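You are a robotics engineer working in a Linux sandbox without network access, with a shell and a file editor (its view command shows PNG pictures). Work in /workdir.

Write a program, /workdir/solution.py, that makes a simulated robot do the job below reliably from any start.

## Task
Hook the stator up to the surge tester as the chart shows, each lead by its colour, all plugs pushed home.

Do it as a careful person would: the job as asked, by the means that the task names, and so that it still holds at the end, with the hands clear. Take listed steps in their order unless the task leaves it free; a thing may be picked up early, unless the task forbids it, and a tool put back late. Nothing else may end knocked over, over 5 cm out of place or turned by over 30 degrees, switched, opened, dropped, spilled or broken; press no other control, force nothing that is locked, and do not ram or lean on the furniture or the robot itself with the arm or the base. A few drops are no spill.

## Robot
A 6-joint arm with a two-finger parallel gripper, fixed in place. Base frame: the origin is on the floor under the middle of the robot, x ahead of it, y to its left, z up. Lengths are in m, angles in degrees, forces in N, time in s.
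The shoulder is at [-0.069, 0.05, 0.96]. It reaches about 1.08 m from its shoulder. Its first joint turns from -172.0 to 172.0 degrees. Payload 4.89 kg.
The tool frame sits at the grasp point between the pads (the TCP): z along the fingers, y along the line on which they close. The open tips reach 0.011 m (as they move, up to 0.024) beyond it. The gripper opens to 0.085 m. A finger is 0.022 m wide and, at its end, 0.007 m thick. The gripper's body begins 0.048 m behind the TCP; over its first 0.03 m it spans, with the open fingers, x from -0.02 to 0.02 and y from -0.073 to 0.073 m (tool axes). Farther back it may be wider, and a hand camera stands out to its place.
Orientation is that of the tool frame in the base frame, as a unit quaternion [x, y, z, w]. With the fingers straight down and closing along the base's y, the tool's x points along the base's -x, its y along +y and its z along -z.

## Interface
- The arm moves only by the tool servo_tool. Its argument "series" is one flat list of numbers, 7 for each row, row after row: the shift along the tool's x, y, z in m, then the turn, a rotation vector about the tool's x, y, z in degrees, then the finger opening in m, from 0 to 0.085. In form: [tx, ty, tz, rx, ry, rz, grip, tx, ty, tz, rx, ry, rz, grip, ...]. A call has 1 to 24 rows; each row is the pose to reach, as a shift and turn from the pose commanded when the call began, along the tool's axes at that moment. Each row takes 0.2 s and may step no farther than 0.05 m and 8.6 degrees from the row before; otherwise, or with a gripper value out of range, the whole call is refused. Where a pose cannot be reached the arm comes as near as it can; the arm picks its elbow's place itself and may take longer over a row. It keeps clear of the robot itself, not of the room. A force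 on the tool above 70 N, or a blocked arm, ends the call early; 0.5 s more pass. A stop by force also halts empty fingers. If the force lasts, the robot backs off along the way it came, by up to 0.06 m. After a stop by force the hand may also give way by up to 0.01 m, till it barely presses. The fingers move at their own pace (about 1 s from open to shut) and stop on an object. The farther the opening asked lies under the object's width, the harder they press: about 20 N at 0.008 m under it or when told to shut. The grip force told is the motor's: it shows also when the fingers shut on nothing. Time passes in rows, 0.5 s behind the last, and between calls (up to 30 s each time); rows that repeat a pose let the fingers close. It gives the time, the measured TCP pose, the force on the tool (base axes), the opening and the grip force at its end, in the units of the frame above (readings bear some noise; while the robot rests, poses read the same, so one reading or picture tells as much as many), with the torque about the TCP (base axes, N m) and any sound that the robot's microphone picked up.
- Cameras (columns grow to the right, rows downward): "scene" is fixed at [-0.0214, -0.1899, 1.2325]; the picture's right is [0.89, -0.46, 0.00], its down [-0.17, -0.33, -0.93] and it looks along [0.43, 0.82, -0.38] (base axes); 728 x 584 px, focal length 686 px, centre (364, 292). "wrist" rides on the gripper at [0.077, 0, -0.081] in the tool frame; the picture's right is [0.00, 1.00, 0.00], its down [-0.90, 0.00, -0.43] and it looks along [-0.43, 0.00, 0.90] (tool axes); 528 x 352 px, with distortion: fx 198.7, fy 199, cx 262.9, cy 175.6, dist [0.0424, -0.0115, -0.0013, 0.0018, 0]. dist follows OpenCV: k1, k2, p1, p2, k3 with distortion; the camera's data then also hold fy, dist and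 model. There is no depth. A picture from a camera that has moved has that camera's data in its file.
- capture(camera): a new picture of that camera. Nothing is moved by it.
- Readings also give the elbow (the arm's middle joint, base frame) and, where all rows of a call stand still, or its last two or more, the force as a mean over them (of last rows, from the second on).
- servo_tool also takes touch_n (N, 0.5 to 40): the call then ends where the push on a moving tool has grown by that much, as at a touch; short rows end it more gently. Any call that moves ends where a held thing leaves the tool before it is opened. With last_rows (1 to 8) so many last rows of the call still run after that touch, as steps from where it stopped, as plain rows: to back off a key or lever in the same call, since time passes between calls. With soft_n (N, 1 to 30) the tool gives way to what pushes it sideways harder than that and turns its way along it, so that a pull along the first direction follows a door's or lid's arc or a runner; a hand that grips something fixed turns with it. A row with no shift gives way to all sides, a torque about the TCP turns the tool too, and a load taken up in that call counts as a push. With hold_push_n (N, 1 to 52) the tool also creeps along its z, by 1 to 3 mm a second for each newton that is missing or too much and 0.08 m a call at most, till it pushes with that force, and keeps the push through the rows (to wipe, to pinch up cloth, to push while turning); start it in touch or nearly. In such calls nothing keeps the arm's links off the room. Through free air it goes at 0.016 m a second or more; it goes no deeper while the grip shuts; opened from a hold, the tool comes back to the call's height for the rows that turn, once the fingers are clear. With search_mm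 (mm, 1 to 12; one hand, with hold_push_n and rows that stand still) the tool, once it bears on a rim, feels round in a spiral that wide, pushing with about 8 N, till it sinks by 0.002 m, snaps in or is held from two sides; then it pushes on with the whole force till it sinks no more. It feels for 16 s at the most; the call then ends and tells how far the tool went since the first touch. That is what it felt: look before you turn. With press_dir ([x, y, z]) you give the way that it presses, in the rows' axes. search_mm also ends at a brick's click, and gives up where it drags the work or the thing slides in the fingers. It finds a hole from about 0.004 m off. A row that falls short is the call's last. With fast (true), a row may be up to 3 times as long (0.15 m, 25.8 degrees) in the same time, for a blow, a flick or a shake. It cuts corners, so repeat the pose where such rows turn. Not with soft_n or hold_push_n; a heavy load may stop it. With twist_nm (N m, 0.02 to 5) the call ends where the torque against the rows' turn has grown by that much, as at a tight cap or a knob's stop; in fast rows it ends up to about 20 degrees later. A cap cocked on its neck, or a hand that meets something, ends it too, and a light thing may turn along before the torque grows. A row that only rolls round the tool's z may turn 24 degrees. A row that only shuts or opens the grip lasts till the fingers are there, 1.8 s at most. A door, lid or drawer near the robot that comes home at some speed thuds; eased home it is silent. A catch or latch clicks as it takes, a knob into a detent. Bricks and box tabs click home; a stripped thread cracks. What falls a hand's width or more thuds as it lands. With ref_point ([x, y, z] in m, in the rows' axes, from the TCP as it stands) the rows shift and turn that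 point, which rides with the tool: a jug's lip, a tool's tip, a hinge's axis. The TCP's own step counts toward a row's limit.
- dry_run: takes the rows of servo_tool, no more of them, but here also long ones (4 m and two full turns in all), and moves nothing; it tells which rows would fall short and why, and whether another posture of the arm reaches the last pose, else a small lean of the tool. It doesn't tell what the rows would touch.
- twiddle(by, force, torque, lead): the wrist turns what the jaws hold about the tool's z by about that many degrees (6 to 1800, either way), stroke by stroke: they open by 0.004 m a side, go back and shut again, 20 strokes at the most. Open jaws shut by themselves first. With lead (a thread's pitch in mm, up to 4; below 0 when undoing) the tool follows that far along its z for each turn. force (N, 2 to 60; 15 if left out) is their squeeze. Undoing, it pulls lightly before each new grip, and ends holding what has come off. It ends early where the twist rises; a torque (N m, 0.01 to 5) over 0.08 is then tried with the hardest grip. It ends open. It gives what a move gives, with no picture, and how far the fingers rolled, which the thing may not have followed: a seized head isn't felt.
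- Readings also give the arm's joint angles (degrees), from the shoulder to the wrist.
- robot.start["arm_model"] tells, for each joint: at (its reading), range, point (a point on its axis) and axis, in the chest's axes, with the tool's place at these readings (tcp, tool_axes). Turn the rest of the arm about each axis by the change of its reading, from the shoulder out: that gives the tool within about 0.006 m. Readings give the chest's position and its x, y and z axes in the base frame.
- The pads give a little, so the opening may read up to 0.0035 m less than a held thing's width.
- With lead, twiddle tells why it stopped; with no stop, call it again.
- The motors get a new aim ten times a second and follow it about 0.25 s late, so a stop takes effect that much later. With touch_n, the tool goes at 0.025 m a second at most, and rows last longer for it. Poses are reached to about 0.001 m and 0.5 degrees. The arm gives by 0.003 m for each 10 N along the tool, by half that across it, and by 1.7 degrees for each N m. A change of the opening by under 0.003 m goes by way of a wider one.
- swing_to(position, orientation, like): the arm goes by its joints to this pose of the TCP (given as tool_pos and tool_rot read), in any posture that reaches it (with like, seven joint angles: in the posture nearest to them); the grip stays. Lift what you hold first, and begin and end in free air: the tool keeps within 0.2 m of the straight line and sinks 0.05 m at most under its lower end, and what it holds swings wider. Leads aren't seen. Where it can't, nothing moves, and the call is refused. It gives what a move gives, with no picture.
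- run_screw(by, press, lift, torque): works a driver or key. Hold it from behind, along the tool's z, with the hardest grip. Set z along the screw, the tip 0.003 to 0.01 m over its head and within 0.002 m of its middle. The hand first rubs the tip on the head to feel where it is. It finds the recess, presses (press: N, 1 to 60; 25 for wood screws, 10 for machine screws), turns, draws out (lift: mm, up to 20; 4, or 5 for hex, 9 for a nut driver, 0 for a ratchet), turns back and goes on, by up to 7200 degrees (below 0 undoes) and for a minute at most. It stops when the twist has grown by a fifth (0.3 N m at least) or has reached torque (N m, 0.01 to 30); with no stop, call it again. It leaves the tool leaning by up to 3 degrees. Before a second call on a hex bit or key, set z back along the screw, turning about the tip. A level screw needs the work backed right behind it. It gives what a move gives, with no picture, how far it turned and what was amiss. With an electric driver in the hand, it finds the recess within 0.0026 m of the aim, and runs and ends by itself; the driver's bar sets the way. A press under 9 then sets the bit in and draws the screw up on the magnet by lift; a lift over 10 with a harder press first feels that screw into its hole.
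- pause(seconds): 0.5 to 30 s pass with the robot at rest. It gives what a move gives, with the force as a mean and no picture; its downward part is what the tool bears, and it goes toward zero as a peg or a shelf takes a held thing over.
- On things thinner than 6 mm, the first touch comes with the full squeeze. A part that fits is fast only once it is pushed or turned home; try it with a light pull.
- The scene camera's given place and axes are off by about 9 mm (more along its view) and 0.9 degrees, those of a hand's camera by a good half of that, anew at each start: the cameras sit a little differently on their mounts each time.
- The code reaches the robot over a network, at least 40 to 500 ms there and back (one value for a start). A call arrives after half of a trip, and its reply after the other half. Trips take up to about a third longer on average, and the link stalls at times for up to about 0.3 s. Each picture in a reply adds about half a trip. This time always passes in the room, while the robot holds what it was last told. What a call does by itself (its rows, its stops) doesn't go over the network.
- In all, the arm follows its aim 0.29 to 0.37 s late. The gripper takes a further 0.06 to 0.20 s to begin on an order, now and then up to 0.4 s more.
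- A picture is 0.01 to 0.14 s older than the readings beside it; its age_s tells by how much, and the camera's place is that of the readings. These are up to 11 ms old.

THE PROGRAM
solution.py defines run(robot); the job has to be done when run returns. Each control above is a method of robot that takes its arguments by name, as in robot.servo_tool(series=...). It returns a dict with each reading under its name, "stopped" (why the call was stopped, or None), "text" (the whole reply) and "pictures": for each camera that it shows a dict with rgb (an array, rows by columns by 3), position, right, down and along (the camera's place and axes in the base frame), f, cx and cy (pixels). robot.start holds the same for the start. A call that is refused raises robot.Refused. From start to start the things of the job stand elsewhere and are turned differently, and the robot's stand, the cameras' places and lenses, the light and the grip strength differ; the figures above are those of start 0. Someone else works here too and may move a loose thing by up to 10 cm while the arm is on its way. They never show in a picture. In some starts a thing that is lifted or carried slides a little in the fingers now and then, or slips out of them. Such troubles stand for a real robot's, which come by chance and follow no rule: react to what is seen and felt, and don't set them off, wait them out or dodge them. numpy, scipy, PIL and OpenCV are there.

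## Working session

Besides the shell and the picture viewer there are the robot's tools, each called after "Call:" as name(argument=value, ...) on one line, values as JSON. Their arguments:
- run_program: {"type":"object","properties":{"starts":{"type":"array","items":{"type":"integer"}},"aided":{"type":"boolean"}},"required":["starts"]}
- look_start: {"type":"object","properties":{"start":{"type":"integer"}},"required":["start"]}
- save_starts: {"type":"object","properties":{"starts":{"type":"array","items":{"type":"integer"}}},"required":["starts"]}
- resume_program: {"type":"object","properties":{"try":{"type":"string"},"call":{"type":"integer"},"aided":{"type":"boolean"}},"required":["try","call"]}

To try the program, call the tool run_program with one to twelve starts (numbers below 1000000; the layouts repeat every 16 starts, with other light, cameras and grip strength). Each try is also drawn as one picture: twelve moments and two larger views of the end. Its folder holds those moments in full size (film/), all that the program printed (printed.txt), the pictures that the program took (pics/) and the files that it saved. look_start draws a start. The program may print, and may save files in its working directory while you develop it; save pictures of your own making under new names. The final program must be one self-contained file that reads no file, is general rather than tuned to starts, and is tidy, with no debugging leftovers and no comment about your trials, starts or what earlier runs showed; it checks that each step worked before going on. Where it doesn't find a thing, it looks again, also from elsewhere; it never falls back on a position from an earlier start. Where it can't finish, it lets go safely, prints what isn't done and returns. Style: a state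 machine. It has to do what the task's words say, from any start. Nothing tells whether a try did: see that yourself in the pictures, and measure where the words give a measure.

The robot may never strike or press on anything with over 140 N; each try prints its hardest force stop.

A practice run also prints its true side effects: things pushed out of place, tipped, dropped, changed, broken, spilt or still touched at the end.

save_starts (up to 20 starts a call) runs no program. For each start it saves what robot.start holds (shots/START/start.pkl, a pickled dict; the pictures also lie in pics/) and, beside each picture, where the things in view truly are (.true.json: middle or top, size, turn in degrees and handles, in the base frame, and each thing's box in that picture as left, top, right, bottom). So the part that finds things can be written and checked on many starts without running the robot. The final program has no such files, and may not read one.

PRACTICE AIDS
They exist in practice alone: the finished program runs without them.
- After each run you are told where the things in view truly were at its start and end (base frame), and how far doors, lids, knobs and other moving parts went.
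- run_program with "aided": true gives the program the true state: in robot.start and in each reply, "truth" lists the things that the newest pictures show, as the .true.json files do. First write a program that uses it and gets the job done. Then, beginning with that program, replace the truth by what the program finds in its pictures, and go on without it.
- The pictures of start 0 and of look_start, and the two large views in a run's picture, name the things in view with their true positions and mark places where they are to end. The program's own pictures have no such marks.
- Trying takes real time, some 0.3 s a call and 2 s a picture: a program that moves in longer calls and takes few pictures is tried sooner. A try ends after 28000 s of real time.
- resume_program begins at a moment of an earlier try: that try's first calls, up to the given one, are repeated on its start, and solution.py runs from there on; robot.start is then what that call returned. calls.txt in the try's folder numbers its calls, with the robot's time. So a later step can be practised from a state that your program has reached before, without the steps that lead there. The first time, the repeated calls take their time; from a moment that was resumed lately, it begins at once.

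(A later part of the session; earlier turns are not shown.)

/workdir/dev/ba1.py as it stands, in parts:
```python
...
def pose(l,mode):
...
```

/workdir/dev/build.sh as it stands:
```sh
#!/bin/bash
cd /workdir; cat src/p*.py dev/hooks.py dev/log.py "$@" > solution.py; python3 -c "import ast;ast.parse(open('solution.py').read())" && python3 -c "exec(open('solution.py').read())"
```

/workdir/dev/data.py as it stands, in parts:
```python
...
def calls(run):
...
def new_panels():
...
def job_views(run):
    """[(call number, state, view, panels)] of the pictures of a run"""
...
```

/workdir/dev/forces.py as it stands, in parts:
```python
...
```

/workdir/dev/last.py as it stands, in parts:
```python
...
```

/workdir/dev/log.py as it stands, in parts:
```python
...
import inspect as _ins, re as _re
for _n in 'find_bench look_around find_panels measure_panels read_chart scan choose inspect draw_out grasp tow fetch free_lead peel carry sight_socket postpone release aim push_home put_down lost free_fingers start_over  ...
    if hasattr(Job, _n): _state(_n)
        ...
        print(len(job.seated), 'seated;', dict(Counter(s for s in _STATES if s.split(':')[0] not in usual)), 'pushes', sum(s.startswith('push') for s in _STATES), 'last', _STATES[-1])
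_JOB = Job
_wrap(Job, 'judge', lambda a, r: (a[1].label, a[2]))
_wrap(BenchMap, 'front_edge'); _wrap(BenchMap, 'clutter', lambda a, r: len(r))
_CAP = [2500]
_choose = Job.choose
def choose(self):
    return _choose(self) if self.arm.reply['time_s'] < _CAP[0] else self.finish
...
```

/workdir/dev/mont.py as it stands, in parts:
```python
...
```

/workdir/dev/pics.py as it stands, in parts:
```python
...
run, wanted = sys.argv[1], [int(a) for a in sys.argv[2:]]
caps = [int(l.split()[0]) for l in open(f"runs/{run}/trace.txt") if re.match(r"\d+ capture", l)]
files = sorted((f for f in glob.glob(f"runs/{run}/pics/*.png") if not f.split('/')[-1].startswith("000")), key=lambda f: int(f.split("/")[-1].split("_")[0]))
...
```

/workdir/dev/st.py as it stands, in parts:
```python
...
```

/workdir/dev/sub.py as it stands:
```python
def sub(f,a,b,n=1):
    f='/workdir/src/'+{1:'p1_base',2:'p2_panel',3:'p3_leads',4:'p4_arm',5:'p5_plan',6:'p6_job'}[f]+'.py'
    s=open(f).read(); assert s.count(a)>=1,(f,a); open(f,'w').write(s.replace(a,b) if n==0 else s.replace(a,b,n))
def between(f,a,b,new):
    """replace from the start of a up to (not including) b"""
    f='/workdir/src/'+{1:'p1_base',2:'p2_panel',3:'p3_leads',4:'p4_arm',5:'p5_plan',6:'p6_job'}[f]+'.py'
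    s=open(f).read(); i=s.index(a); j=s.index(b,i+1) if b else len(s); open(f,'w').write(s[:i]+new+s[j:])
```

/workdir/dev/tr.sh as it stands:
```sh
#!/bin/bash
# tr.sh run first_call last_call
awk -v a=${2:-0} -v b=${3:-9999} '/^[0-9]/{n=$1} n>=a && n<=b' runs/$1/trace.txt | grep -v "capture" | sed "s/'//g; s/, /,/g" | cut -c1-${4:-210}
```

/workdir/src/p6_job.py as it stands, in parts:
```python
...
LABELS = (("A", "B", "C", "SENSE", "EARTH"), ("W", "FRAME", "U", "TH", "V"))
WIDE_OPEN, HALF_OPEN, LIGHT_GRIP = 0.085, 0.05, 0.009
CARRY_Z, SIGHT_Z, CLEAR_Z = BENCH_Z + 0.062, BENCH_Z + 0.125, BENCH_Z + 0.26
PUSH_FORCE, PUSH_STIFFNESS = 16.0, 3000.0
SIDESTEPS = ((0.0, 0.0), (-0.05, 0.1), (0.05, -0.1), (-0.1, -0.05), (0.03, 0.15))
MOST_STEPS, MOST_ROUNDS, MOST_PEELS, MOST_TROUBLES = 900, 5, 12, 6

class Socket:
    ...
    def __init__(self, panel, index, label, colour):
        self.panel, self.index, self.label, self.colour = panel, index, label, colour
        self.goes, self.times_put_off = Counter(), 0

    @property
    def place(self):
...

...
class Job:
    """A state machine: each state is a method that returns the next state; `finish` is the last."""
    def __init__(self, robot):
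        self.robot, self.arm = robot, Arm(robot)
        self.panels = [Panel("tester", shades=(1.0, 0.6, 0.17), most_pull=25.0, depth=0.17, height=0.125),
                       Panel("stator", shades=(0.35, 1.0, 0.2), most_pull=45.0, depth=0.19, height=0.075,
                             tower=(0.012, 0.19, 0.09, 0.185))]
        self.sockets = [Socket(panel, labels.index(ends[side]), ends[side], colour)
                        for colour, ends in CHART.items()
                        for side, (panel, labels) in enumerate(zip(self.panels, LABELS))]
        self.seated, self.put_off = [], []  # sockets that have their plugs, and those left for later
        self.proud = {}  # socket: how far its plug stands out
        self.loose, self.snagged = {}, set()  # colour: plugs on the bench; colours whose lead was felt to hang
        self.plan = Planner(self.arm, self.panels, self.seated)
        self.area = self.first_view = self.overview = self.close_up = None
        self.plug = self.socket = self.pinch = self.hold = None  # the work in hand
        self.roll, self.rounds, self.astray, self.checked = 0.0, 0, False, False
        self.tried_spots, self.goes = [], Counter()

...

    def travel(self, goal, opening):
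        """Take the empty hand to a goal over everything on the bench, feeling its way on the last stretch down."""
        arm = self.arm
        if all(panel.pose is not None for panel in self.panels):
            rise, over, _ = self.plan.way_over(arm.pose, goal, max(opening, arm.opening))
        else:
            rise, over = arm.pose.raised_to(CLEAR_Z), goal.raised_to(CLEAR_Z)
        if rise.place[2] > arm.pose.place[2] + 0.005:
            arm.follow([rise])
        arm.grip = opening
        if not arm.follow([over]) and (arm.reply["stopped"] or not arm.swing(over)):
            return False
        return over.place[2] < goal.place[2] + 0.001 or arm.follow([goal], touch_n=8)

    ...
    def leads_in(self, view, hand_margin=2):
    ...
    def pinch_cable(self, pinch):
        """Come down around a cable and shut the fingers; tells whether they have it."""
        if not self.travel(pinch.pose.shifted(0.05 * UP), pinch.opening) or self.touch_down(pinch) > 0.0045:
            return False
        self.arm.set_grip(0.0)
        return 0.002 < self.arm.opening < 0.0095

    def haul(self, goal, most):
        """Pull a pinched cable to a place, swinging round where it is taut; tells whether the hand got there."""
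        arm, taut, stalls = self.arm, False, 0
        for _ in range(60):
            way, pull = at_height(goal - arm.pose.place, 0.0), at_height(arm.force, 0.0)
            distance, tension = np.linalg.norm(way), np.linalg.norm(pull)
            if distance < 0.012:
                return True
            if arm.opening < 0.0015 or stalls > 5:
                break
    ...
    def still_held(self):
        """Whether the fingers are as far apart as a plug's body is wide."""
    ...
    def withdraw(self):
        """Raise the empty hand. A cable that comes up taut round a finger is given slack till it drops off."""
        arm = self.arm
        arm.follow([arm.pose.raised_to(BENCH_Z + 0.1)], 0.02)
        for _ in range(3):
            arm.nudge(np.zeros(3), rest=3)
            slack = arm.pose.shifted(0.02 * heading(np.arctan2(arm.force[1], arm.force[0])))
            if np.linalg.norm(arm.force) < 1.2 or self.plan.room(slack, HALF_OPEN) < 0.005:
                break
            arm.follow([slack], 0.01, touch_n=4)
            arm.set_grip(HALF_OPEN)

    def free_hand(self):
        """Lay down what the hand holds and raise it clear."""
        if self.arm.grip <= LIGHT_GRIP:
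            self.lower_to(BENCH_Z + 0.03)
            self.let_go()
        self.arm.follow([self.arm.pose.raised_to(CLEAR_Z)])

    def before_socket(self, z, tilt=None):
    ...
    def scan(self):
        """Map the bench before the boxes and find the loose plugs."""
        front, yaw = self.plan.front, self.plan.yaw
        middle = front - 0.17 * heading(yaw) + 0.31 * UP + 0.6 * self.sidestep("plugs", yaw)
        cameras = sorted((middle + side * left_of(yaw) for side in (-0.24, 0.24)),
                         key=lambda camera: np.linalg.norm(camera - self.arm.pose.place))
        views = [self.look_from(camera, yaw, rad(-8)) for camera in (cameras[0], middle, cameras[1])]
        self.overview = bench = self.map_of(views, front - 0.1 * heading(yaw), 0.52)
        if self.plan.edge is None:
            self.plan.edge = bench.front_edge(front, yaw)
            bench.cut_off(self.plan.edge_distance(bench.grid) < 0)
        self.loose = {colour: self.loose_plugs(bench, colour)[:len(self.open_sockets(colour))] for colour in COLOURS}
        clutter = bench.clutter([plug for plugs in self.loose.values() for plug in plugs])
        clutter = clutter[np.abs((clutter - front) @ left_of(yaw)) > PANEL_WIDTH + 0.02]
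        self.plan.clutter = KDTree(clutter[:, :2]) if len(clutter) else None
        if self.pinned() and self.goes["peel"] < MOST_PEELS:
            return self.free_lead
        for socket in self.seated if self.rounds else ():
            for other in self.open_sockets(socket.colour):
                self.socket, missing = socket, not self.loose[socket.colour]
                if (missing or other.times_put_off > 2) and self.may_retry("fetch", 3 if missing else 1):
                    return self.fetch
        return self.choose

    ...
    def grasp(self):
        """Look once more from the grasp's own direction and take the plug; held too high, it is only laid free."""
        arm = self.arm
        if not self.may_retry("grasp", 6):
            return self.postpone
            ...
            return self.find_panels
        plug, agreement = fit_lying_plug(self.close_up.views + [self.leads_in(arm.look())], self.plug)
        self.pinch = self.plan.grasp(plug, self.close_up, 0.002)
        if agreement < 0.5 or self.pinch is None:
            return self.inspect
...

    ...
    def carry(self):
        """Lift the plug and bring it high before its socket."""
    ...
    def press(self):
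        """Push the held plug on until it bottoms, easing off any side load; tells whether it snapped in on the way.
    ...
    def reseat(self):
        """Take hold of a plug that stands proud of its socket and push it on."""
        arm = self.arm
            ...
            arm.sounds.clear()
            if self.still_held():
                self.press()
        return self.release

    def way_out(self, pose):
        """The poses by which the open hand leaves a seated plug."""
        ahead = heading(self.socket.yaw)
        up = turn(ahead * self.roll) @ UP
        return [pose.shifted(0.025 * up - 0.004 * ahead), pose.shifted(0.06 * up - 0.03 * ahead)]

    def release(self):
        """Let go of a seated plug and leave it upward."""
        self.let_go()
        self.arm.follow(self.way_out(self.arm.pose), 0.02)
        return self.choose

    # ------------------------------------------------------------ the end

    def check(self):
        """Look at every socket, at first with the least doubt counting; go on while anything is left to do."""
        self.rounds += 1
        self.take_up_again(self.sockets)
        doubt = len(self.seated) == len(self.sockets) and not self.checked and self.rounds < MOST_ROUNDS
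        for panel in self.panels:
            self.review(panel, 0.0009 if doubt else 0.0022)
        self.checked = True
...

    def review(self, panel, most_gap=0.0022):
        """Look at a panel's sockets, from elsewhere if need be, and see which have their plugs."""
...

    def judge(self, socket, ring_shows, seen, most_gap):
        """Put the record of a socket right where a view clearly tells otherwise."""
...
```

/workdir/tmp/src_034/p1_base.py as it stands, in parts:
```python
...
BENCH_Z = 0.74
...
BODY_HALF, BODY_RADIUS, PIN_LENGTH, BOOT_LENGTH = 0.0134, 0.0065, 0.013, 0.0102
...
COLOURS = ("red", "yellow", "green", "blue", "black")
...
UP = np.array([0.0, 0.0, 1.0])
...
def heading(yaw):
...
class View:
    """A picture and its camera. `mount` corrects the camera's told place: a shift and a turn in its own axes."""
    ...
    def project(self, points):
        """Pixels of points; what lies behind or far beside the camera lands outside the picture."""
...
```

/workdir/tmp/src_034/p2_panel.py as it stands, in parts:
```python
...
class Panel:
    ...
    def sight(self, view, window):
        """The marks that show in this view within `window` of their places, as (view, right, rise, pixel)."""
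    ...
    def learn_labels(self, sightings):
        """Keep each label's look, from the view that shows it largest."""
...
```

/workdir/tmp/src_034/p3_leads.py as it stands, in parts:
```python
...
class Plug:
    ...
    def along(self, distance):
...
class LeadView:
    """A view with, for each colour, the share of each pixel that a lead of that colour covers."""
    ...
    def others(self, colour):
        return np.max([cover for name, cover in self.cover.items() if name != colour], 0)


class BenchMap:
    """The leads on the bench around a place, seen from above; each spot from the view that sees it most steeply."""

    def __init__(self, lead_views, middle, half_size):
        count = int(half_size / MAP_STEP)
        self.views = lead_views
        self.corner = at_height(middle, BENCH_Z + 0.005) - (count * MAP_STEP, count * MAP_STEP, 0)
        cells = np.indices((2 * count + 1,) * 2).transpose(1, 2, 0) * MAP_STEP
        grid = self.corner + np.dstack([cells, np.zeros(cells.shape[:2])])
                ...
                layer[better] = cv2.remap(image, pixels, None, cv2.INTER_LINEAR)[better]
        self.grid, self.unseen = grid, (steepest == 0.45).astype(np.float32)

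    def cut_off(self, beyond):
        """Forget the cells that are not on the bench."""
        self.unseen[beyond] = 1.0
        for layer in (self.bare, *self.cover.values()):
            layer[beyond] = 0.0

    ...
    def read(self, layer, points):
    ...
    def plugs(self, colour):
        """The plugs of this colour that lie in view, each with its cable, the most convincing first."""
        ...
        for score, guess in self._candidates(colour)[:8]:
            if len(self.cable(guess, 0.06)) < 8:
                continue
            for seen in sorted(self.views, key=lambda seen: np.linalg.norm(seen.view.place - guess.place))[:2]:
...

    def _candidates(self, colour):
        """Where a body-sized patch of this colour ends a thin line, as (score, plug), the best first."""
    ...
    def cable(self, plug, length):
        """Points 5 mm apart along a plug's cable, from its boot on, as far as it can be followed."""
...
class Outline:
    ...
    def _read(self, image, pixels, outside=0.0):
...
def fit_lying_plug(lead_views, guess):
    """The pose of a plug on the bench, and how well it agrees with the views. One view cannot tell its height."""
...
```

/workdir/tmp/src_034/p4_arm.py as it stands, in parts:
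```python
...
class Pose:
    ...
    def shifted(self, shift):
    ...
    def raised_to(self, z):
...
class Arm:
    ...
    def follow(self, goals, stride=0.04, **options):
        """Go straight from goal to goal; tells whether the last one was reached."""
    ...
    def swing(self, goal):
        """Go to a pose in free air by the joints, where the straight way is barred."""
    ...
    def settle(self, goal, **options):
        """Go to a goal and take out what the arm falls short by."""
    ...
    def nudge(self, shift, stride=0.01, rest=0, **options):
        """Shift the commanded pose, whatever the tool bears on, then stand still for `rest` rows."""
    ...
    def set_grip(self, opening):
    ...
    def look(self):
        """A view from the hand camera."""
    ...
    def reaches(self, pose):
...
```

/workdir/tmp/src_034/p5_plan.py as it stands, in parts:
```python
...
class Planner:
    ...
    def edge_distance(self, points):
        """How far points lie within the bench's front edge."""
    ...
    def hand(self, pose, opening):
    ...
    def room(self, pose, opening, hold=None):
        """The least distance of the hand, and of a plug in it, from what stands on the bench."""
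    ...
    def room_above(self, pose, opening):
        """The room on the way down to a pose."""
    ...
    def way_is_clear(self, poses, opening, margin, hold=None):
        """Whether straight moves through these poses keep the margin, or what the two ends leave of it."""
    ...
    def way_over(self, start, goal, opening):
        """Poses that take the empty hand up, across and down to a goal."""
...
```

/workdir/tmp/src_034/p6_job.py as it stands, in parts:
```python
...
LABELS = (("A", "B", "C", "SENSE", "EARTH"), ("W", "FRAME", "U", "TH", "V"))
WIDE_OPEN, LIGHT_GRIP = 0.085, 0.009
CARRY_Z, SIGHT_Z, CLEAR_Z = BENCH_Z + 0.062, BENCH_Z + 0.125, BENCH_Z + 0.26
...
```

View /workdir/tmp/m.png

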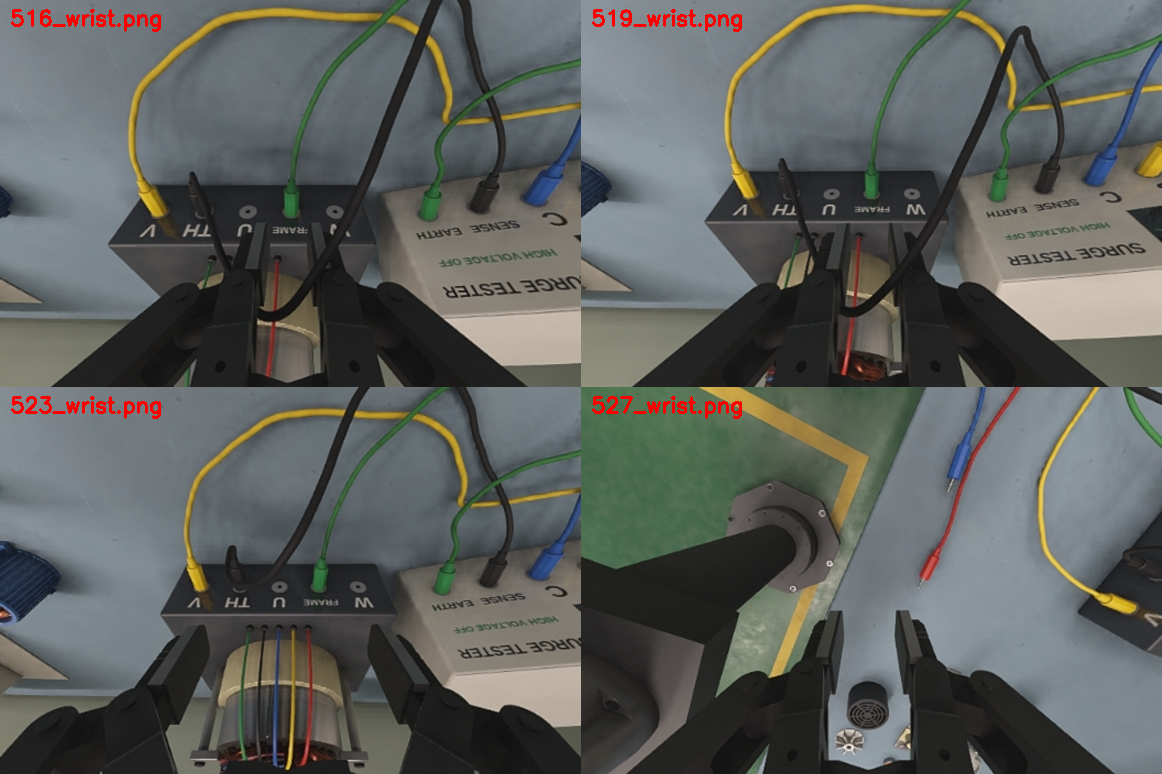

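```bash
cd /workdir && cp -r src tmp/src_039 && dev/py - <<'E'
from sub import sub
sub(6, '''    def travel(self, goal, opening):
        """Take the empty hand to a goal over everything on the bench, feeling its way on the last stretch down."""
        arm = self.arm
        if all(panel.pose is not None for panel in self.panels):
            rise, over, _ = self.plan.way_over(arm.pose, goal, max(opening, arm.opening))
        else:
            rise, over = arm.pose.raised_to(CLEAR_Z), goal.raised_to(CLEAR_Z)
        if rise.place[2] > arm.pose.place[2] + 0.005:
            arm.follow([rise])
        arm.grip = opening
        if not arm.follow([over]) and (arm.reply["stopped"] or not arm.swing(over)):
            return False
''', '''    def glide(self, goal):
        """Move the empty hand straight to a goal. Once it has been among the leads it goes by feel, for a cable may
        hang on a finger."""
        if not self.among_leads:
            return self.arm.follow([goal])
        for _ in range(6):
            arrived = self.arm.follow([goal], touch_n=4)
            if not self.arm.reply["stopped"]:
                return arrived
            self.shed()
        return False

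    def shed(self):
        """Give way to what pulls at the empty hand and open it, so that a cable round a finger drops off."""
        arm, grip = self.arm, self.arm.grip
        arm.nudge(np.zeros(3), rest=3)
        if np.linalg.norm(arm.force) < 1.0:
            return
        slack = arm.pose.shifted(0.03 * arm.force / np.linalg.norm(arm.force)).raised_to(BENCH_Z + 0.05)
        if self.plan.way_is_clear([arm.pose, slack], grip, 0.005) and self.plan.room(slack, grip) > 0.005:
            arm.follow([slack], 0.01, touch_n=8)
        arm.set_grip(next((wide for wide in (WIDE_OPEN, 0.06, 0.04) if self.plan.room(arm.pose, wide) > 0.005), grip))
        arm.set_grip(grip)

    def travel(self, goal, opening):
        """Take the empty hand to a goal over everything on the bench, feeling its way on the last stretch down."""
        arm = self.arm
        if all(panel.pose is not None for panel in self.panels):
            rise, over, _ = self.plan.way_over(arm.pose, goal, max(opening, arm.opening))
        else:
            rise, over = arm.pose.raised_to(CLEAR_Z), goal.raised_to(CLEAR_Z)
        if rise.place[2] > arm.pose.place[2] + 0.005 and not self.glide(rise) and arm.reply["stopped"]:
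            return False
        arm.grip = opening
        if not self.glide(over) and (arm.reply["stopped"] or not arm.swing(over)):
            return False
''')
sub(6, '''        """Raise the empty hand. A cable that comes up taut round a finger is given slack till it drops off."""
        arm = self.arm
        arm.follow([arm.pose.raised_to(BENCH_Z + 0.1)], 0.02)
        for _ in range(3):
            arm.nudge(np.zeros(3), rest=3)
            slack = arm.pose.shifted(0.02 * heading(np.arctan2(arm.force[1], arm.force[0])))
            if np.linalg.norm(arm.force) < 1.2 or self.plan.room(slack, HALF_OPEN) < 0.005:
                break
            arm.follow([slack], 0.01, touch_n=4)
            arm.set_grip(HALF_OPEN)
''', '''        self.glide(self.arm.pose.raised_to(BENCH_Z + 0.1))
''')
sub(6, "WIDE_OPEN, HALF_OPEN, LIGHT_GRIP = 0.085, 0.05, 0.009", "WIDE_OPEN, LIGHT_GRIP = 0.085, 0.009")
sub(6, "        self.arm.follow([self.arm.pose.raised_to(CLEAR_Z)])\n", "        self.glide(self.arm.pose.raised_to(CLEAR_Z))\n")
sub(6, '''        arm = self.arm
        arm.grip = pinch.opening
        if arm.settle(''', '''        arm, self.among_leads = self.arm, True
        arm.grip = pinch.opening
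        if arm.settle(''')
sub(6, '''        self.roll, self.rounds, self.astray, self.checked = 0.0, 0, False, False
''', '''        self.roll, self.rounds = 0.0, 0
        self.astray = self.checked = self.among_leads = False
''')
sub(6, '''        self.arm.follow(self.way_out(self.arm.pose), 0.02)
''', '''        for pose in self.way_out(self.arm.pose):
            self.glide(pose)
''')
# a cable across the pin
sub(6, '''        plug, agreement = fit_lying_plug(self.close_up.views + [self.leads_in(arm.look())], self.plug)
''', '''        views = self.close_up.views + [self.leads_in(arm.look())]
        plug, agreement = fit_lying_plug(views, self.plug)
''')
sub(6, '''        arm.set_grip(0.0)
        return self.carry

''', '''        arm.set_grip(0.0)
        return self.slide_out if any(seen.shows_lead_over_pin(plug) for seen in views) else self.carry

    def slide_out(self):
        """Draw the plug back along the bench, so that its pin does not lift a cable that crosses it."""
        arm = self.arm
        goal = arm.pose.shifted(0.004 * UP - 0.025 * heading(arm.pose.yaw))
        if self.plan.room_above(goal, 2 * BODY_RADIUS) > 0.004 and arm.reaches(goal):
            arm.follow([goal], 0.005, touch_n=4)
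        return self.carry

''')
sub(3, '''        return np.max([cover for name, cover in self.cover.items() if name != colour], 0)


class BenchMap:''', '''        return np.max([cover for name, cover in self.cover.items() if name != colour], 0)

    def shows_lead_over_pin(self, plug):
        """Whether another lead shows on both sides of a plug's pin."""
        others, alongs = self.others(plug.colour) * self.open, np.arange(0.008, 0.038, 0.001)
        sides = (plug.carry(np.outer(alongs, (1, 0, 0)) + (0, aside, 0)) for aside in (-0.005, 0.005))
        return all(ndimage.map_coordinates(others, self.view.project(side).T[::-1], order=1).max() > 0.6
                   for side in sides)


class BenchMap:''')
# a plug that will not go home
sub(6, "        self.goes, self.times_put_off = Counter(), 0\n", "        self.goes, self.times_put_off, self.times_reseated = Counter(), 0, 0\n")
sub(6, '''            if self.still_held():
                self.press()
        return self.release
''', '''            if self.still_held():
                socket.times_reseated += 1
                if gap > MOST_GAP and socket.times_reseated > 1:
                    return self.unplug
                self.press()
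        return self.release

    def unplug(self):
        """Something keeps the held plug from going home: draw it out, to lay it down and take it afresh."""
        arm, socket, ahead = self.arm, self.socket, heading(self.socket.yaw)
        if not arm.nudge(-0.018 * ahead, 0.002, touch_n=PUSH_FORCE):
            self.press()
            return self.release
        self.seated.remove(socket)
        socket.times_reseated = 0
        out = arm.pose.shifted(-0.03 * ahead)
        arm.follow([out, out.shifted(0.02 * UP - 0.02 * ahead)], 0.01, touch_n=4)
        if not self.still_held():
            return self.lost
        self.plug = self.hold.plug(arm.pose)
        self.loose[socket.colour].append(self.plug)
        return self.give_back
''')
sub(6, '''"""Take hold of a plug that stands proud of its socket and push it on."""''', '''"""Take hold of a plug that stands proud of its socket and push it on, unless that has been tried in vain."""''')
sub(6, "PUSH_FORCE, PUSH_STIFFNESS = 16.0, 3000.0", "PUSH_FORCE, PUSH_STIFFNESS, MOST_GAP = 16.0, 3000.0, 0.0022")
sub(6, "0.0009 if doubt else 0.0022", "0.0009 if doubt else MOST_GAP")
sub(6, "most_gap=0.0022", "most_gap=MOST_GAP")
sub(6, "MOST_STEPS, MOST_ROUNDS, MOST_PEELS, MOST_TROUBLES = 900, 5, 12, 6", "MOST_STEPS, MOST_ROUNDS, MOST_PEELS, MOST_TROUBLES = 900, 6, 12, 6")
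# plugs at the edge
sub(3, '''        self.grid, self.unseen = grid, (steepest == 0.45).astype(np.float32)
''', '''        self.grid, self.unseen = grid, (steepest == 0.45).astype(np.float32)
        self.void = np.zeros_like(self.bare)
''')
sub(3, "        self.unseen[beyond] = 1.0\n", "        self.unseen[beyond] = self.void[beyond] = 1.0\n")
sub(3, "            if len(self.cable(guess, 0.06)) < 8:\n", "            if len(self.cable(guess, 0.06)) < 8 and self.read(self.void, guess.along(-0.07)) < 0.5:\n")
E
cat > tmp/t_edge.py <<'E'
from data import *
run='runs/039_start210'
V=job_views(run)
edge=[l for l in open(run+'/trace.txt') if 'front_edge' in l][0]; print(edge)
inward,offset=eval(edge.split('->')[1]); inward=np.array(inward)
for n,state,v,P in V:
    if n in (486,490,494,498,526,530,535,537,551,553,555):
        b=BenchMap([LeadView(v,P)],np.array([0.25,0.68,BENCH_Z]),0.25); b.cut_off(b.grid@inward-offset<0)
        print(n,state,[(round(s,2),p.place[:2].round(3).tolist(),round(np.degrees(p.yaw)),round(fit_lying_plug(b.views,p)[1],2)) for s,p in b._candidates('blue')[:3]],'->',[(p.place.round(3).tolist(),len(p.cable)) for p in b.plugs('blue')])
E
cd /workdir && PYTHONPATH=dev dev/py tmp/t_edge.py
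```

```text
Traceback (most recent call last):
  File "/workdir/tmp/t_edge.py", line 1, in <module>
    from data import *
  File "/workdir/dev/data.py", line 3, in <module>
    from mont import mont
  File "/workdir/dev/mont.py", line 1, in <module>
    import sys,cv2,numpy as np,glob
ModuleNotFoundError: No module named 'cv2'
```

```bash
cd /workdir && cat dev/py; cp tmp/t_edge.py dev/ && dev/py dev/t_edge.py
```

```text
#!/bin/bash
PYTHONPATH=/workdir/dev:$PYTHONPATH exec python3 "$@"
# front_edge -> [[1.0, -0.0075, 0.0], 0.2114]

486 inspect [(np.float32(1.46), [0.232, 0.727], 68, 1.0)] -> [([0.232, 0.727, 0.747], 4)]
490 inspect [(np.float32(1.45), [0.231, 0.726], 68, 1.0), (np.float32(0.83), [0.243, 0.436], 322, 0.69)] -> [([0.231, 0.727, 0.747], 4)]
494 inspect [(np.float32(1.46), [0.234, 0.731], 68, 1.0)] -> [([0.232, 0.727, 0.747], 4)]
498 grasp [(np.float32(1.42), [0.233, 0.733], 68, 1.0)] -> [([0.232, 0.728, 0.747], 6)]
526 inspect [(np.float32(1.47), [0.234, 0.728], 60, 1.0)] -> [([0.233, 0.727, 0.747], 3)]
530 inspect [(np.float32(1.41), [0.234, 0.727], 60, 1.0)] -> [([0.233, 0.726, 0.747], 3)]
535 scan [(np.float32(1.1), [0.232, 0.728], 68, 1.0), (np.float32(0.81), [0.277, 0.432], 338, 0.4)] -> [([0.232, 0.726, 0.747], 2)]
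537 scan [(np.float32(1.44), [0.233, 0.731], 68, 1.0), (np.float32(1.02), [0.413, 0.444], 0, 0.95)] -> [([0.233, 0.727, 0.747], 4)]
551 scan [(np.float32(1.43), [0.234, 0.731], 60, 1.0)] -> [([0.233, 0.727, 0.747], 3)]
553 scan [(np.float32(1.3), [0.232, 0.726], 60, 1.0)] -> [([0.232, 0.726, 0.746], 3)]
555 fetch [(np.float32(1.43), [0.235, 0.731], 60, 1.0), (np.float32(0.9), [0.413, 0.443], 0, 0.85)] -> [([0.233, 0.727, 0.747], 4)]
```

```bash
cd /workdir && sed -n 75,150p src/p2_panel.py | grep -n "def \|labels" ; cat > dev/resume.py <<'E'
"""resume.py RUN CALL 'python lines that set job up and give first state' -> tmp/extra.py"""
from data import *
import base64, zlib
run, call, setup = 'runs/' + sys.argv[1], int(sys.argv[2]), sys.argv[3]
C = calls(run)
J = [c[3] for c in C if c[1] == 'keep' and c[2] == 'job' and c[0] <= call][-1]
first = [c[3] for c in C if c[1] == 'keep' and c[2] == 'job' and c[3]['state'] == 'scan'][0]
P = new_panels()
for p, q in zip(P, first['poses']): p.pose = q
views = [v for n, s, v, _ in job_views(run) if s == 'measure_panels']
for v in views: pass
vs = []
for v in views:
    p = json.load(open(v.file[:-4] + '.json')); p['rgb'] = cv2.imread(v.file)[..., ::-1]
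    w = View(p, first['mount'], opening=0.085); w.tool = v.tool; vs.append(w)
for p in P: p.learn_labels([s for v in vs for s in p.sight(v, 0.004)])
edge = eval([l for l in open(run + '/trace.txt') if 'front_edge' in l][0].split('->')[1])
state = dict(J, labels=[p.labels for p in P], edge=edge and (np.array(edge[0]), edge[1]))
blob = base64.b64encode(zlib.compress(pickle.dumps(state))).decode()
open('tmp/extra.py', 'w').write(f'''
import base64 as _b, zlib as _z
_S = _pk.loads(_z.decompress(_b.b64decode("{blob}")))
_CAP[0] = 1e9
def _JOB(robot):
    robot.start = dict(robot.start, pictures=robot.capture(camera="wrist")["pictures"])
    job = Job(robot); arm = job.arm
    arm.mount, arm.offset = _S["mount"], _S["offset"]; arm._read(robot.start)
    if robot.start["grip_force"] > 5: arm.grip = 0.0
    for p, q, l in zip(job.panels, _S["poses"], _S["labels"]): p.pose, p.labels = q, l
    S = {{s.label: s for s in job.sockets}}
    job.seated.extend(S[l] for l in _S["seated"]); job.socket = S.get(_S["socket"])
    job.plan.edge = _S["edge"]; job.among_leads = True
    job.area = job.plan.front - 0.15 * heading(job.plan.yaw), job.plan.yaw
    job.loose = {{c: [] for c in COLOURS}}
    {setup}
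    job.find_bench = first
    return job
''')
print(J['state'], J['socket'], J['seated'])
E
sed -i "s/free_fingers start_over give_back/free_fingers slide_out unplug start_over give_back/; s/for _n in (\"grip_lightly\", /for _n in (\"shed\", \"grip_lightly\", /" dev/log.py
python3 - <<'E'
s=open('/workdir/dev/log.py').read()
s=s.replace("_JOB = Job\n","_JOB = Job\n_shed = Job.shed\ndef shed(self):\n    _shed(self); _STATES.append('shed')\nJob.shed = shed\n")
open('/workdir/dev/log.py','w').write(s)
E
dev/py dev/resume.py 039_start209 505 'first = job.scan' && dev/build.sh tmp/extra.py
```

```text
4:        for right, label in zip(rights, self.labels or ()):
10:    def patch(self, view, image, right, rise, half_size, outside=0.0):
15:    def sight(self, view, window):
35:    def misses(self, sightings, pose):
40:    def search(self, view, around, yaw):
70:        if len(sightings) < (3 if self.labels else 5) or not self.fit(sightings, (0.02, 0.02, 0.002, 0.2, 0.005)):
75:    def fit(self, sightings, spread):
inspect SENSE ['V', 'FRAME', 'U', 'B', 'TH', 'C', 'W']
```

Call:
resume_program(try="039_start209", call=505)

```text
start 209: the program ran to its end; ended at 1419 s after 128 calls; force stops 0; side effects: none; picture: runs/041_start209/film.png
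truly, at the start (base frame, m): red test lead middle [0.312, -0.536, 0.743]; red test plug middle [0.494, -0.353, 0.746], turned -42.0 degrees; red test plug middle [0.129, -0.718, 0.746], turned -40.0 degrees; yellow test lead middle [0.327, -0.688, 0.743]; yellow test plug middle [0.468, -0.472, 0.746], turned -39.0 degrees; yellow test plug middle [0.195, -0.91, 0.746], turned 148.0 degrees; blue test lead middle [0.264, -0.525, 0.743]; blue test plug middle [0.439, -0.337, 0.746], turned -41.0 degrees; blue test plug middle [0.087, -0.714, 0.746], turned 128.0 degrees; black test lead middle [0.387, -0.695, 0.743]; black test plug middle [0.521, -0.474, 0.746], turned -29.0 degrees; black test plug middle [0.253, -0.915, 0.746], turned 0.0 degrees; green test lead middle [0.361, -0.534, 0.743]; green test plug middle [0.541, -0.349, 0.746], turned -42.0 degrees; green test plug middle [0.18, -0.718, 0.746], turned 123.0 degrees
truly, at the end (base frame, m): red test lead middle [0.374, -0.516, 0.757]; red test plug middle [0.579, -0.492, 0.78], turned -134.0 degrees; red test plug middle [0.32, -0.689, 0.78], turned 47.0 degrees; yellow test lead middle [0.345, -0.579, 0.763]; yellow test plug middle [0.55, -0.521, 0.78], turned -134.0 degrees; yellow test plug middle [0.265, -0.747, 0.78], turned -135.0 degrees; blue test lead middle [0.408, -0.504, 0.769]; blue test plug middle [0.523, -0.549, 0.78], turned -128.0 degrees; blue test plug middle [0.375, -0.631, 0.78], turned 48.0 degrees; black test lead middle [0.372, -0.608, 0.778]; black test plug middle [0.495, -0.578, 0.78], turned -135.0 degrees; black test plug middle [0.292, -0.718, 0.78], turned -134.0 degrees; green test lead middle [0.418, -0.554, 0.765]; green test plug middle [0.466, -0.606, 0.78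], turned -135.0 degrees; green test plug middle [0.347, -0.66, 0.78], turned 90.0 degrees; stator contact block middle [0.397, -0.762, 0.831], turned -134.0 degrees
All ten plugs are home.
10 seated; {'scan': 1, 'inspect': 3, 'slide_out': 1, 'back_off': 1, 'check': 1} pushes 4 last finish
```

```bash
cd /workdir; python3 dev/st.py 041_start209; n=$(awk '/===== back_off/{print prev} /^[0-9]/{prev=$1}' runs/041_start209/trace.txt); dev/tr.sh 041_start209 $((n-5)) $((n+1)) 200; dev/py dev/resume.py 039_start209 619 'first = job.check; S["SENSE"].times_reseated = 1' && dev/build.sh tmp/extra.py
```

```text
041_start209 SCAN@1 | EARTH@8 ok | SENSE@41 i g SLIDE_OUT@56 c s a p BO@71 c s a p r | A@89 ok CHECK@119 FINISH@127
66 t1258.4 r4  p[0.4838,-0.5659,0.8056] F[-5.1,5.4,1.2] w0.0131 g22.2 
67 t1260.0 r4  p[0.484,-0.5663,0.8058] F[-9.8,9.3,0.4] w0.0131 g21.2 
68 t1261.4 r3  p[0.4842,-0.5665,0.8059] F[-10.5,9.7,0.2] w0.0131 g21.6 
69 t1262.8 r3  p[0.4843,-0.5666,0.8058] F[-11.1,10.0,0.6] w0.0131 g22.3 
70 t1264.4 r4  p[0.4842,-0.5665,0.8056] F[-4.0,2.2,-1.7] w0.0131 g21.4 
# press -> [False,hold[-1.0,0.7,24.5] y0.0 t20.2,hold[-4.5,0.5,29.0] y0.1 t19.1]
71 t1266.0 r4 {touch_n: 8} p[0.4839,-0.5662,0.8056] F[3.8,-4.3,-3.8] w0.0131 g21.5 
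# ===== back_off SENSE black cpu7
72 t1269.1 r7 {touch_n: 14} p[0.4453,-0.5284,0.8267] F[0.2,-0.5,-0.9] w0.0131 g22.1 
# ===== carry SENSE black cpu7
# way_round -> [P[0.4225,-0.5089,0.8854] y-44 t31]
check A ['V', 'FRAME', 'U', 'B', 'TH', 'C', 'W', 'SENSE', 'EARTH', 'A']
```

Call:
resume_program(try="039_start209", call=619)

```text
start 209: the program ran to its end; ended at 1624 s after 107 calls; force stops 0; side effects: none; picture: runs/042_start209/film.png
truly, at the start (base frame, m): red test lead middle [0.312, -0.536, 0.743]; red test plug middle [0.494, -0.353, 0.746], turned -42.0 degrees; red test plug middle [0.129, -0.718, 0.746], turned -40.0 degrees; yellow test lead middle [0.327, -0.688, 0.743]; yellow test plug middle [0.468, -0.472, 0.746], turned -39.0 degrees; yellow test plug middle [0.195, -0.91, 0.746], turned 148.0 degrees; blue test lead middle [0.264, -0.525, 0.743]; blue test plug middle [0.439, -0.337, 0.746], turned -41.0 degrees; blue test plug middle [0.087, -0.714, 0.746], turned 128.0 degrees; black test lead middle [0.387, -0.695, 0.743]; black test plug middle [0.521, -0.474, 0.746], turned -29.0 degrees; black test plug middle [0.253, -0.915, 0.746], turned 0.0 degrees; green test lead middle [0.361, -0.534, 0.743]; green test plug middle [0.541, -0.349, 0.746], turned -42.0 degrees; green test plug middle [0.18, -0.718, 0.746], turned 123.0 degrees
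truly, at the end (base frame, m): red test lead middle [0.371, -0.523, 0.756]; red test plug middle [0.578, -0.492, 0.78], turned -128.0 degrees; red test plug middle [0.32, -0.689, 0.78], turned 47.0 degrees; yellow test lead middle [0.363, -0.595, 0.768]; yellow test plug middle [0.55, -0.521, 0.78], turned -134.0 degrees; yellow test plug middle [0.265, -0.747, 0.78], turned -135.0 degrees; blue test lead middle [0.362, -0.492, 0.761]; blue test plug middle [0.522, -0.55, 0.78], turned -126.0 degrees; blue test plug middle [0.375, -0.631, 0.78], turned 49.0 degrees; black test lead middle [0.377, -0.612, 0.789]; black test plug middle [0.494, -0.578, 0.78], turned -134.0 degrees; black test plug middle [0.292, -0.718, 0.78], turned -134.0 degrees; green test lead middle [0.378, -0.533, 0.759]; green test plug middle [0.44, -0.603, 0.75], turned 68.0 degrees; green test plug middle [0.347, -0.66, 0.78], turned 105.0 degrees; stator contact block middle [0.397, -0.762, 0.831], turned -134.0 degrees
All ten plugs are home.
10 seated; {'check': 2, 'scan': 1, 'reseat': 2, 'unplug': 1, 'give_back': 1, 'put_down': 1, 'inspect': 2} pushes 2 last finish
```

```bash
cd /workdir && python3 dev/st.py 042_start209; python3 dev/forces.py 042_start209 0 200 3 | cut -c1-170; grep -n "fit_seated_plug -> \[green\|judge -> \[EARTH\|judge -> \[FRAME" runs/042_start209/trace.txt | cut -c1-80;  Z=1.3 dev/py dev/last.py 042_start209 2 1.5
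```

```text
042_start209 CHECK@1 SCAN@9 RESEAT@16 r RESEAT@26 UNPLUG@30 GB@32 PD | SENSE@37 ok | A@66 ok CHECK@100 FINISH@106
16:# fit_seated_plug -> [green, 0.0044, 0.7414]
17:# judge -> [EARTH, False]
31:# fit_seated_plug -> [green, -0.001, 1.0]
32:# judge -> [FRAME, False]
194:# fit_seated_plug -> [green, 0.0163, 0.2586]
195:# judge -> [EARTH, False]
209:# fit_seated_plug -> [green, -0.0008, 1.0]
210:# judge -> [FRAME, False]
```

View /workdir/tmp/m.png

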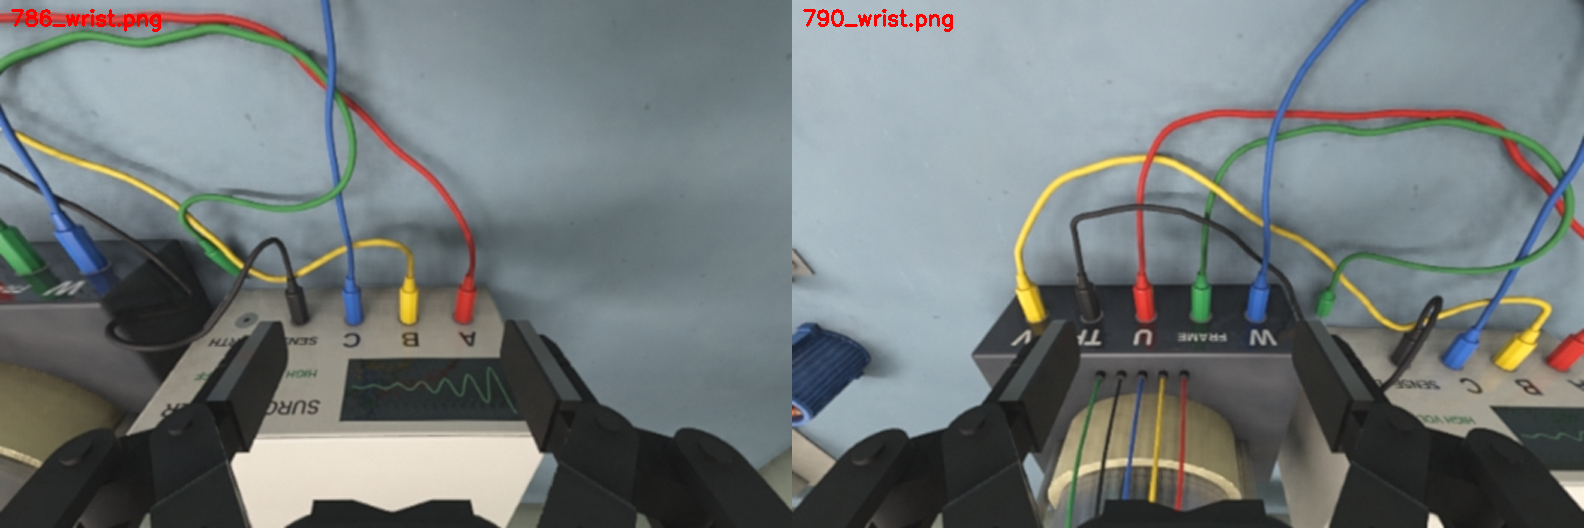

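```bash
cd /workdir && dev/tr.sh 042_start209 0 36 140 | grep -v "is_in\|loose_pl\|judge" | grep -v "^[0-9] \|^1[0-5] "; dev/py - <<'E'
import glob, cv2, numpy as np
fs = sorted((f for f in glob.glob('runs/042_start209/pics/*_wrist.png')), key=lambda f: int(f.split('/')[-1].split('_')[0]))
print([f.split('/')[-1][:3] for f in fs])
ims=[cv2.resize(cv2.imread(f),None,fx=1.3,fy=1.3) for f in (fs[0],fs[1],fs[4],fs[6])]
cv2.imwrite('tmp/m.png', np.vstack([np.hstack(ims[:2]),np.hstack(ims[2:])]))
E
```

```text
# ===== check A red cpu1
# fit_seated_plug -> [red,0.0,0.0]
# fit_seated_plug -> [yellow,-0.0011,1.0]
# fit_seated_plug -> [blue,-0.0007,1.0]
# fit_seated_plug -> [black,0.0032,0.9298]
# fit_seated_plug -> [green,0.0044,0.7414]
# fit_seated_plug -> [red,-0.0013,1.0]
# fit_seated_plug -> [yellow,-0.0016,0.8421]
# fit_seated_plug -> [blue,-0.0007,0.9828]
# fit_seated_plug -> [black,-0.0,0.6552]
# fit_seated_plug -> [green,-0.001,1.0]
# ===== scan A red cpu2
# clutter -> 903
# ===== choose U red cpu5
# ===== reseat U red cpu5
# roll_at -> 0.0
17 t1407.3 r6 {touch_n: 4} p[0.4351,-0.573,0.9025] F[0.4,0.2,0.7] w0.0218 g0.1 
18 t1409.8 r2 {touch_n: 8} p[0.4355,-0.5741,0.8571] F[-0.5,-1.6,-0.5] w0.0218 g0.1 
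19 t1412.2 r3 {touch_n: 4} p[0.4522,-0.5922,0.8257] F[1.1,-0.6,0.3] w0.0218 g0.0 
20 t1414.1 r2 {touch_n: 3} p[0.4562,-0.5954,0.8] F[-0.4,0.3,1.5] w0.0218 g0.1 
21 t1415.1 r1 {touch_n: 3} p[0.4561,-0.5953,0.7992] F[0.1,-0.8,1.0] w0.0218 g0.2 
22 t1416.1 r1 {touch_n: 3} p[0.4545,-0.5945,0.8005] F[-1.1,-1.3,2.0] w0.0218 g0.1 
23 t1417.9 r3  p[0.4546,-0.5945,0.8008] F[0.1,-0.2,0.8] w0.0027 g22.1 
# ===== release EARTH green cpu5
24 t1419.7 r3  p[0.4545,-0.5945,0.8003] F[0.2,-0.1,0.6] w0.0224 g0.0 
25 t1421.5 r1 {touch_n: 4} p[0.4503,-0.5918,0.8247] F[-0.1,0.6,0.2] w0.0224 g0.0 
26 t1424.0 r2 {touch_n: 4} p[0.4337,-0.5735,0.8606] F[-0.4,-0.4,0.3] w0.0224 g0.1 
# ===== choose EARTH green cpu5
# ===== reseat EARTH green cpu5
# roll_at -> 0.0
27 t1426.5 r2 {touch_n: 4} p[0.4636,-0.5462,0.8606] F[0.6,0.1,-0.4] w0.0224 g0.0 
28 t1429.0 r3 {touch_n: 4} p[0.4822,-0.5638,0.8246] F[0.3,0.1,0.1] w0.0224 g0.1 
29 t1430.8 r2 {touch_n: 3} p[0.4849,-0.5667,0.8] F[0.2,0.6,0.0] w0.0224 g0.1 
30 t1432.6 r3  p[0.484,-0.5671,0.7994] F[-1.4,-1.5,-0.0] w0.0131 g21.8 
# ===== unplug SENSE black cpu5
31 t1435.4 r10 {touch_n: 16.0} p[0.472,-0.5546,0.7998] F[-0.3,-0.2,-0.3] w0.0131 g21.6 
32 t1438.6 r6 {touch_n: 4} p[0.4363,-0.5196,0.8192] F[0.2,-0.6,-0.4] w0.0131 g21.6 
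# ===== give_back SENSE black cpu5
# ===== put_down SENSE black cpu5
# free_spot -> black@[0.3929,-0.521,0.7465] y-44.5 p0.0
# way_round -> [P[0.386,-0.5142,0.819] y-45 t20]
34 t1442.8 r4 {touch_n: 4} p[0.3866,-0.5129,0.8187] F[-0.4,-0.3,-0.3] w0.0131 g21.6 
35 t1447.2 r18 {touch_n: 2.5} p[0.3865,-0.5125,0.768] F[0.9,0.8,0.4] w0.0131 g21.6 
# replace_plug -> black@[0.3929,-0.5207,0.7465] y-44.5 p0.0
36 t1449.0 r3  p[0.3865,-0.5125,0.7681] F[0.1,0.1,0.1] w0.0216 g0.0 
['681', '686', '690', '693', '695', '697', '715', '723', '725', '735', '737', '753', '757', '768', '770', '786', '790']
```

View /workdir/tmp/m.png

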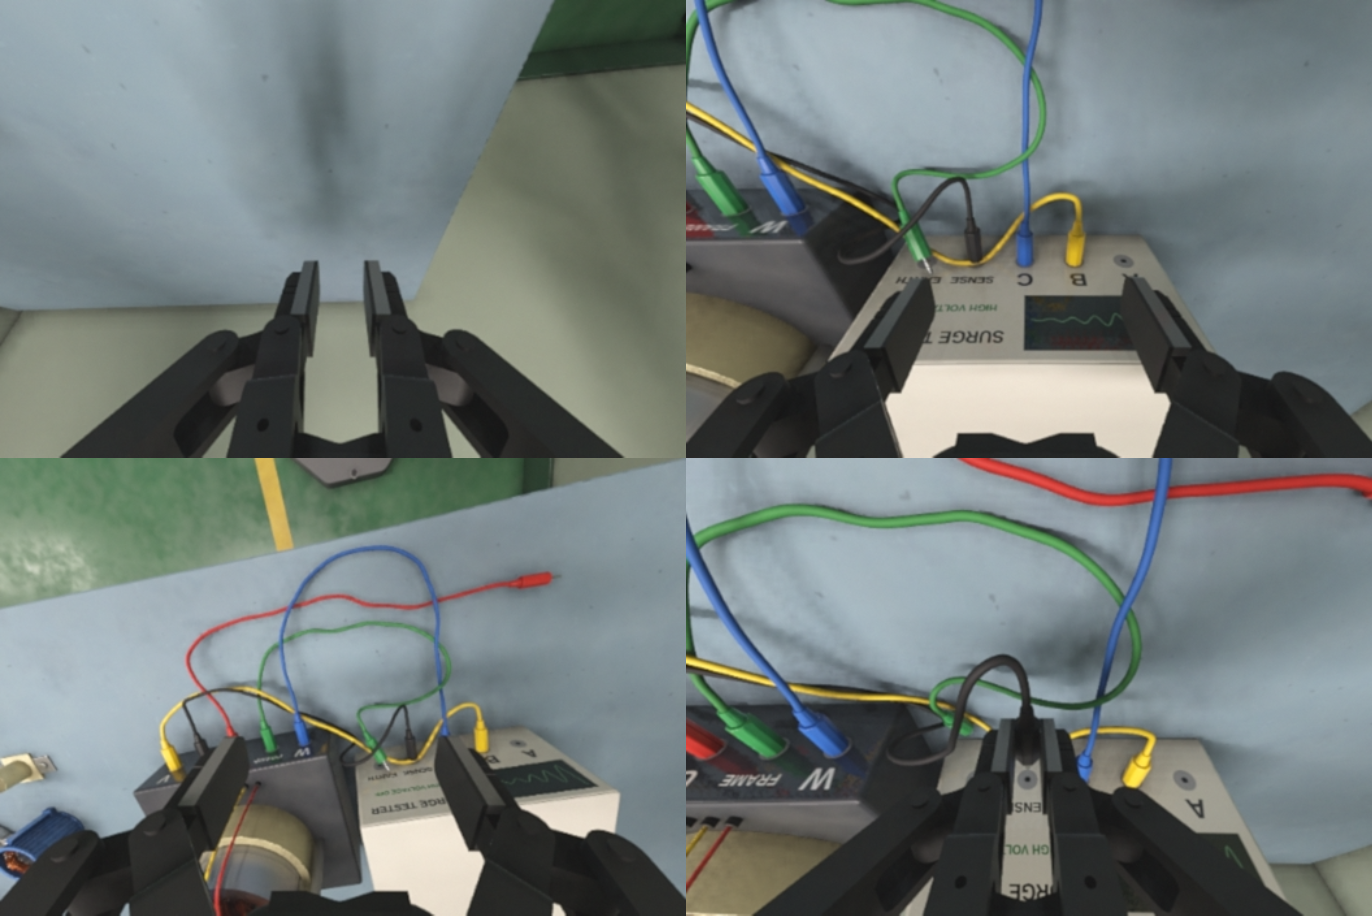

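```bash
cd /workdir && grep -h "fit_seated_plug" runs/0[23][0-9]_start*/trace.txt | python3 -c "
import sys,re,numpy as np
v=[re.findall(r'\[(\w+), (\S+), (\S+)\]',l)[0] for l in sys.stdin]
for c in ('red','yellow','blue','green','black'):
    a=np.array([float(x[2]) for x in v if x[0]==c]); print(c,len(a),np.histogram(a,[0,.1,.3,.45,.6,.75,1.01])[0])
"
dev/py - <<'E'
from sub import sub
sub(6, '''            arm.sounds.clear()
            if self.still_held():
                socket.times_reseated += 1
                if gap > MOST_GAP and socket.times_reseated > 1:
                    return self.unplug
                self.press()
''', '''            arm.sounds.clear()
            if self.still_held():
                socket.times_reseated += 1
                if gap > MOST_GAP and socket.times_reseated > 1:
                    return self.unplug
                self.press()
            elif arm.opening < BODY_RADIUS:
                self.seated.remove(socket)
''')
sub(6, "self.review(panel, 0.0009 if doubt else MOST_GAP)", "self.review(panel, doubt)")
sub(6, "def review(self, panel, most_gap=MOST_GAP):", "def review(self, panel, doubt=False):")
sub(6, "SOCKET_PITCH)), seen, most_gap)", "SOCKET_PITCH)), seen, doubt)")
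sub(6, '''    def judge(self, socket, ring_shows, seen, most_gap):
        """Put the record of a socket right where a view clearly tells otherwise."""
''', '''    def judge(self, socket, ring_shows, seen, doubt):
        """Put the record of a socket right where a view tells otherwise. A doubtful plug is to be tried by hand."""
''')
sub(6, '''        elif socket in self.seated and agreement > 0.45 and gap > most_gap:
            self.proud[socket] = gap
''', '''        elif socket in self.seated and agreement < 0.45 and doubt:
            self.proud[socket] = 0.0
        elif socket in self.seated and agreement >= 0.45 and gap > (0.0009 if doubt else MOST_GAP):
            self.proud[socket] = gap
''')
sub(6, '''        if self.plan.edge_distance(outer.place) < 0.045:
            self.plug = outer
''', '''        if self.plan.edge_distance(outer.place) < 0.045:
            self.plug = outer
''')
E
sed -n '/def fit_seated_plug/,/^def \|^class /p' src/p3_leads.py | head -20; sed -n '/    def choose/,/return self.inspect/p' src/p6_job.py | tail -14
```

```text
red 264 [ 14   0   0   0   0 250]
yellow 264 [  5   1   0   0   3 255]
blue 264 [ 20   0   0   0   0 244]
green 264 [  5   0   0   0   0 259]
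black 264 [  0  11   8  29  81 135]
def fit_seated_plug(seen, home):
    """How far a plug stands out from its home, and how well that agrees with the view."""
    def make(change):
        return Plug(home.colour, home.carry(change), home.yaw)

    starts = [np.array([-out, 0, 0]) for out in np.arange(0, PIN_LENGTH, 0.001)]
    plug, agreement = fit_plug([seen], make, np.array([0.01, 0.001, 1e-5]), starts)
    return (home.place - plug.place) @ home.axis, agreement


class Hold:

        if self.proud:
            return self.reseat
        plugs = [plug for plugs in self.loose.values() for plug in plugs if self.socket_for(plug) not in self.put_off]
        if not plugs:
            return self.check
        self.snagged.clear()
        self.plug = min(plugs, key=order)
        outer = min((plug for plug in plugs if plug.colour == self.plug.colour),
                    key=lambda plug: self.plan.edge_distance(plug.place))
        if self.plan.edge_distance(outer.place) < 0.045:
            self.plug = outer
        self.socket = self.socket_for(self.plug)
        return self.inspect
```

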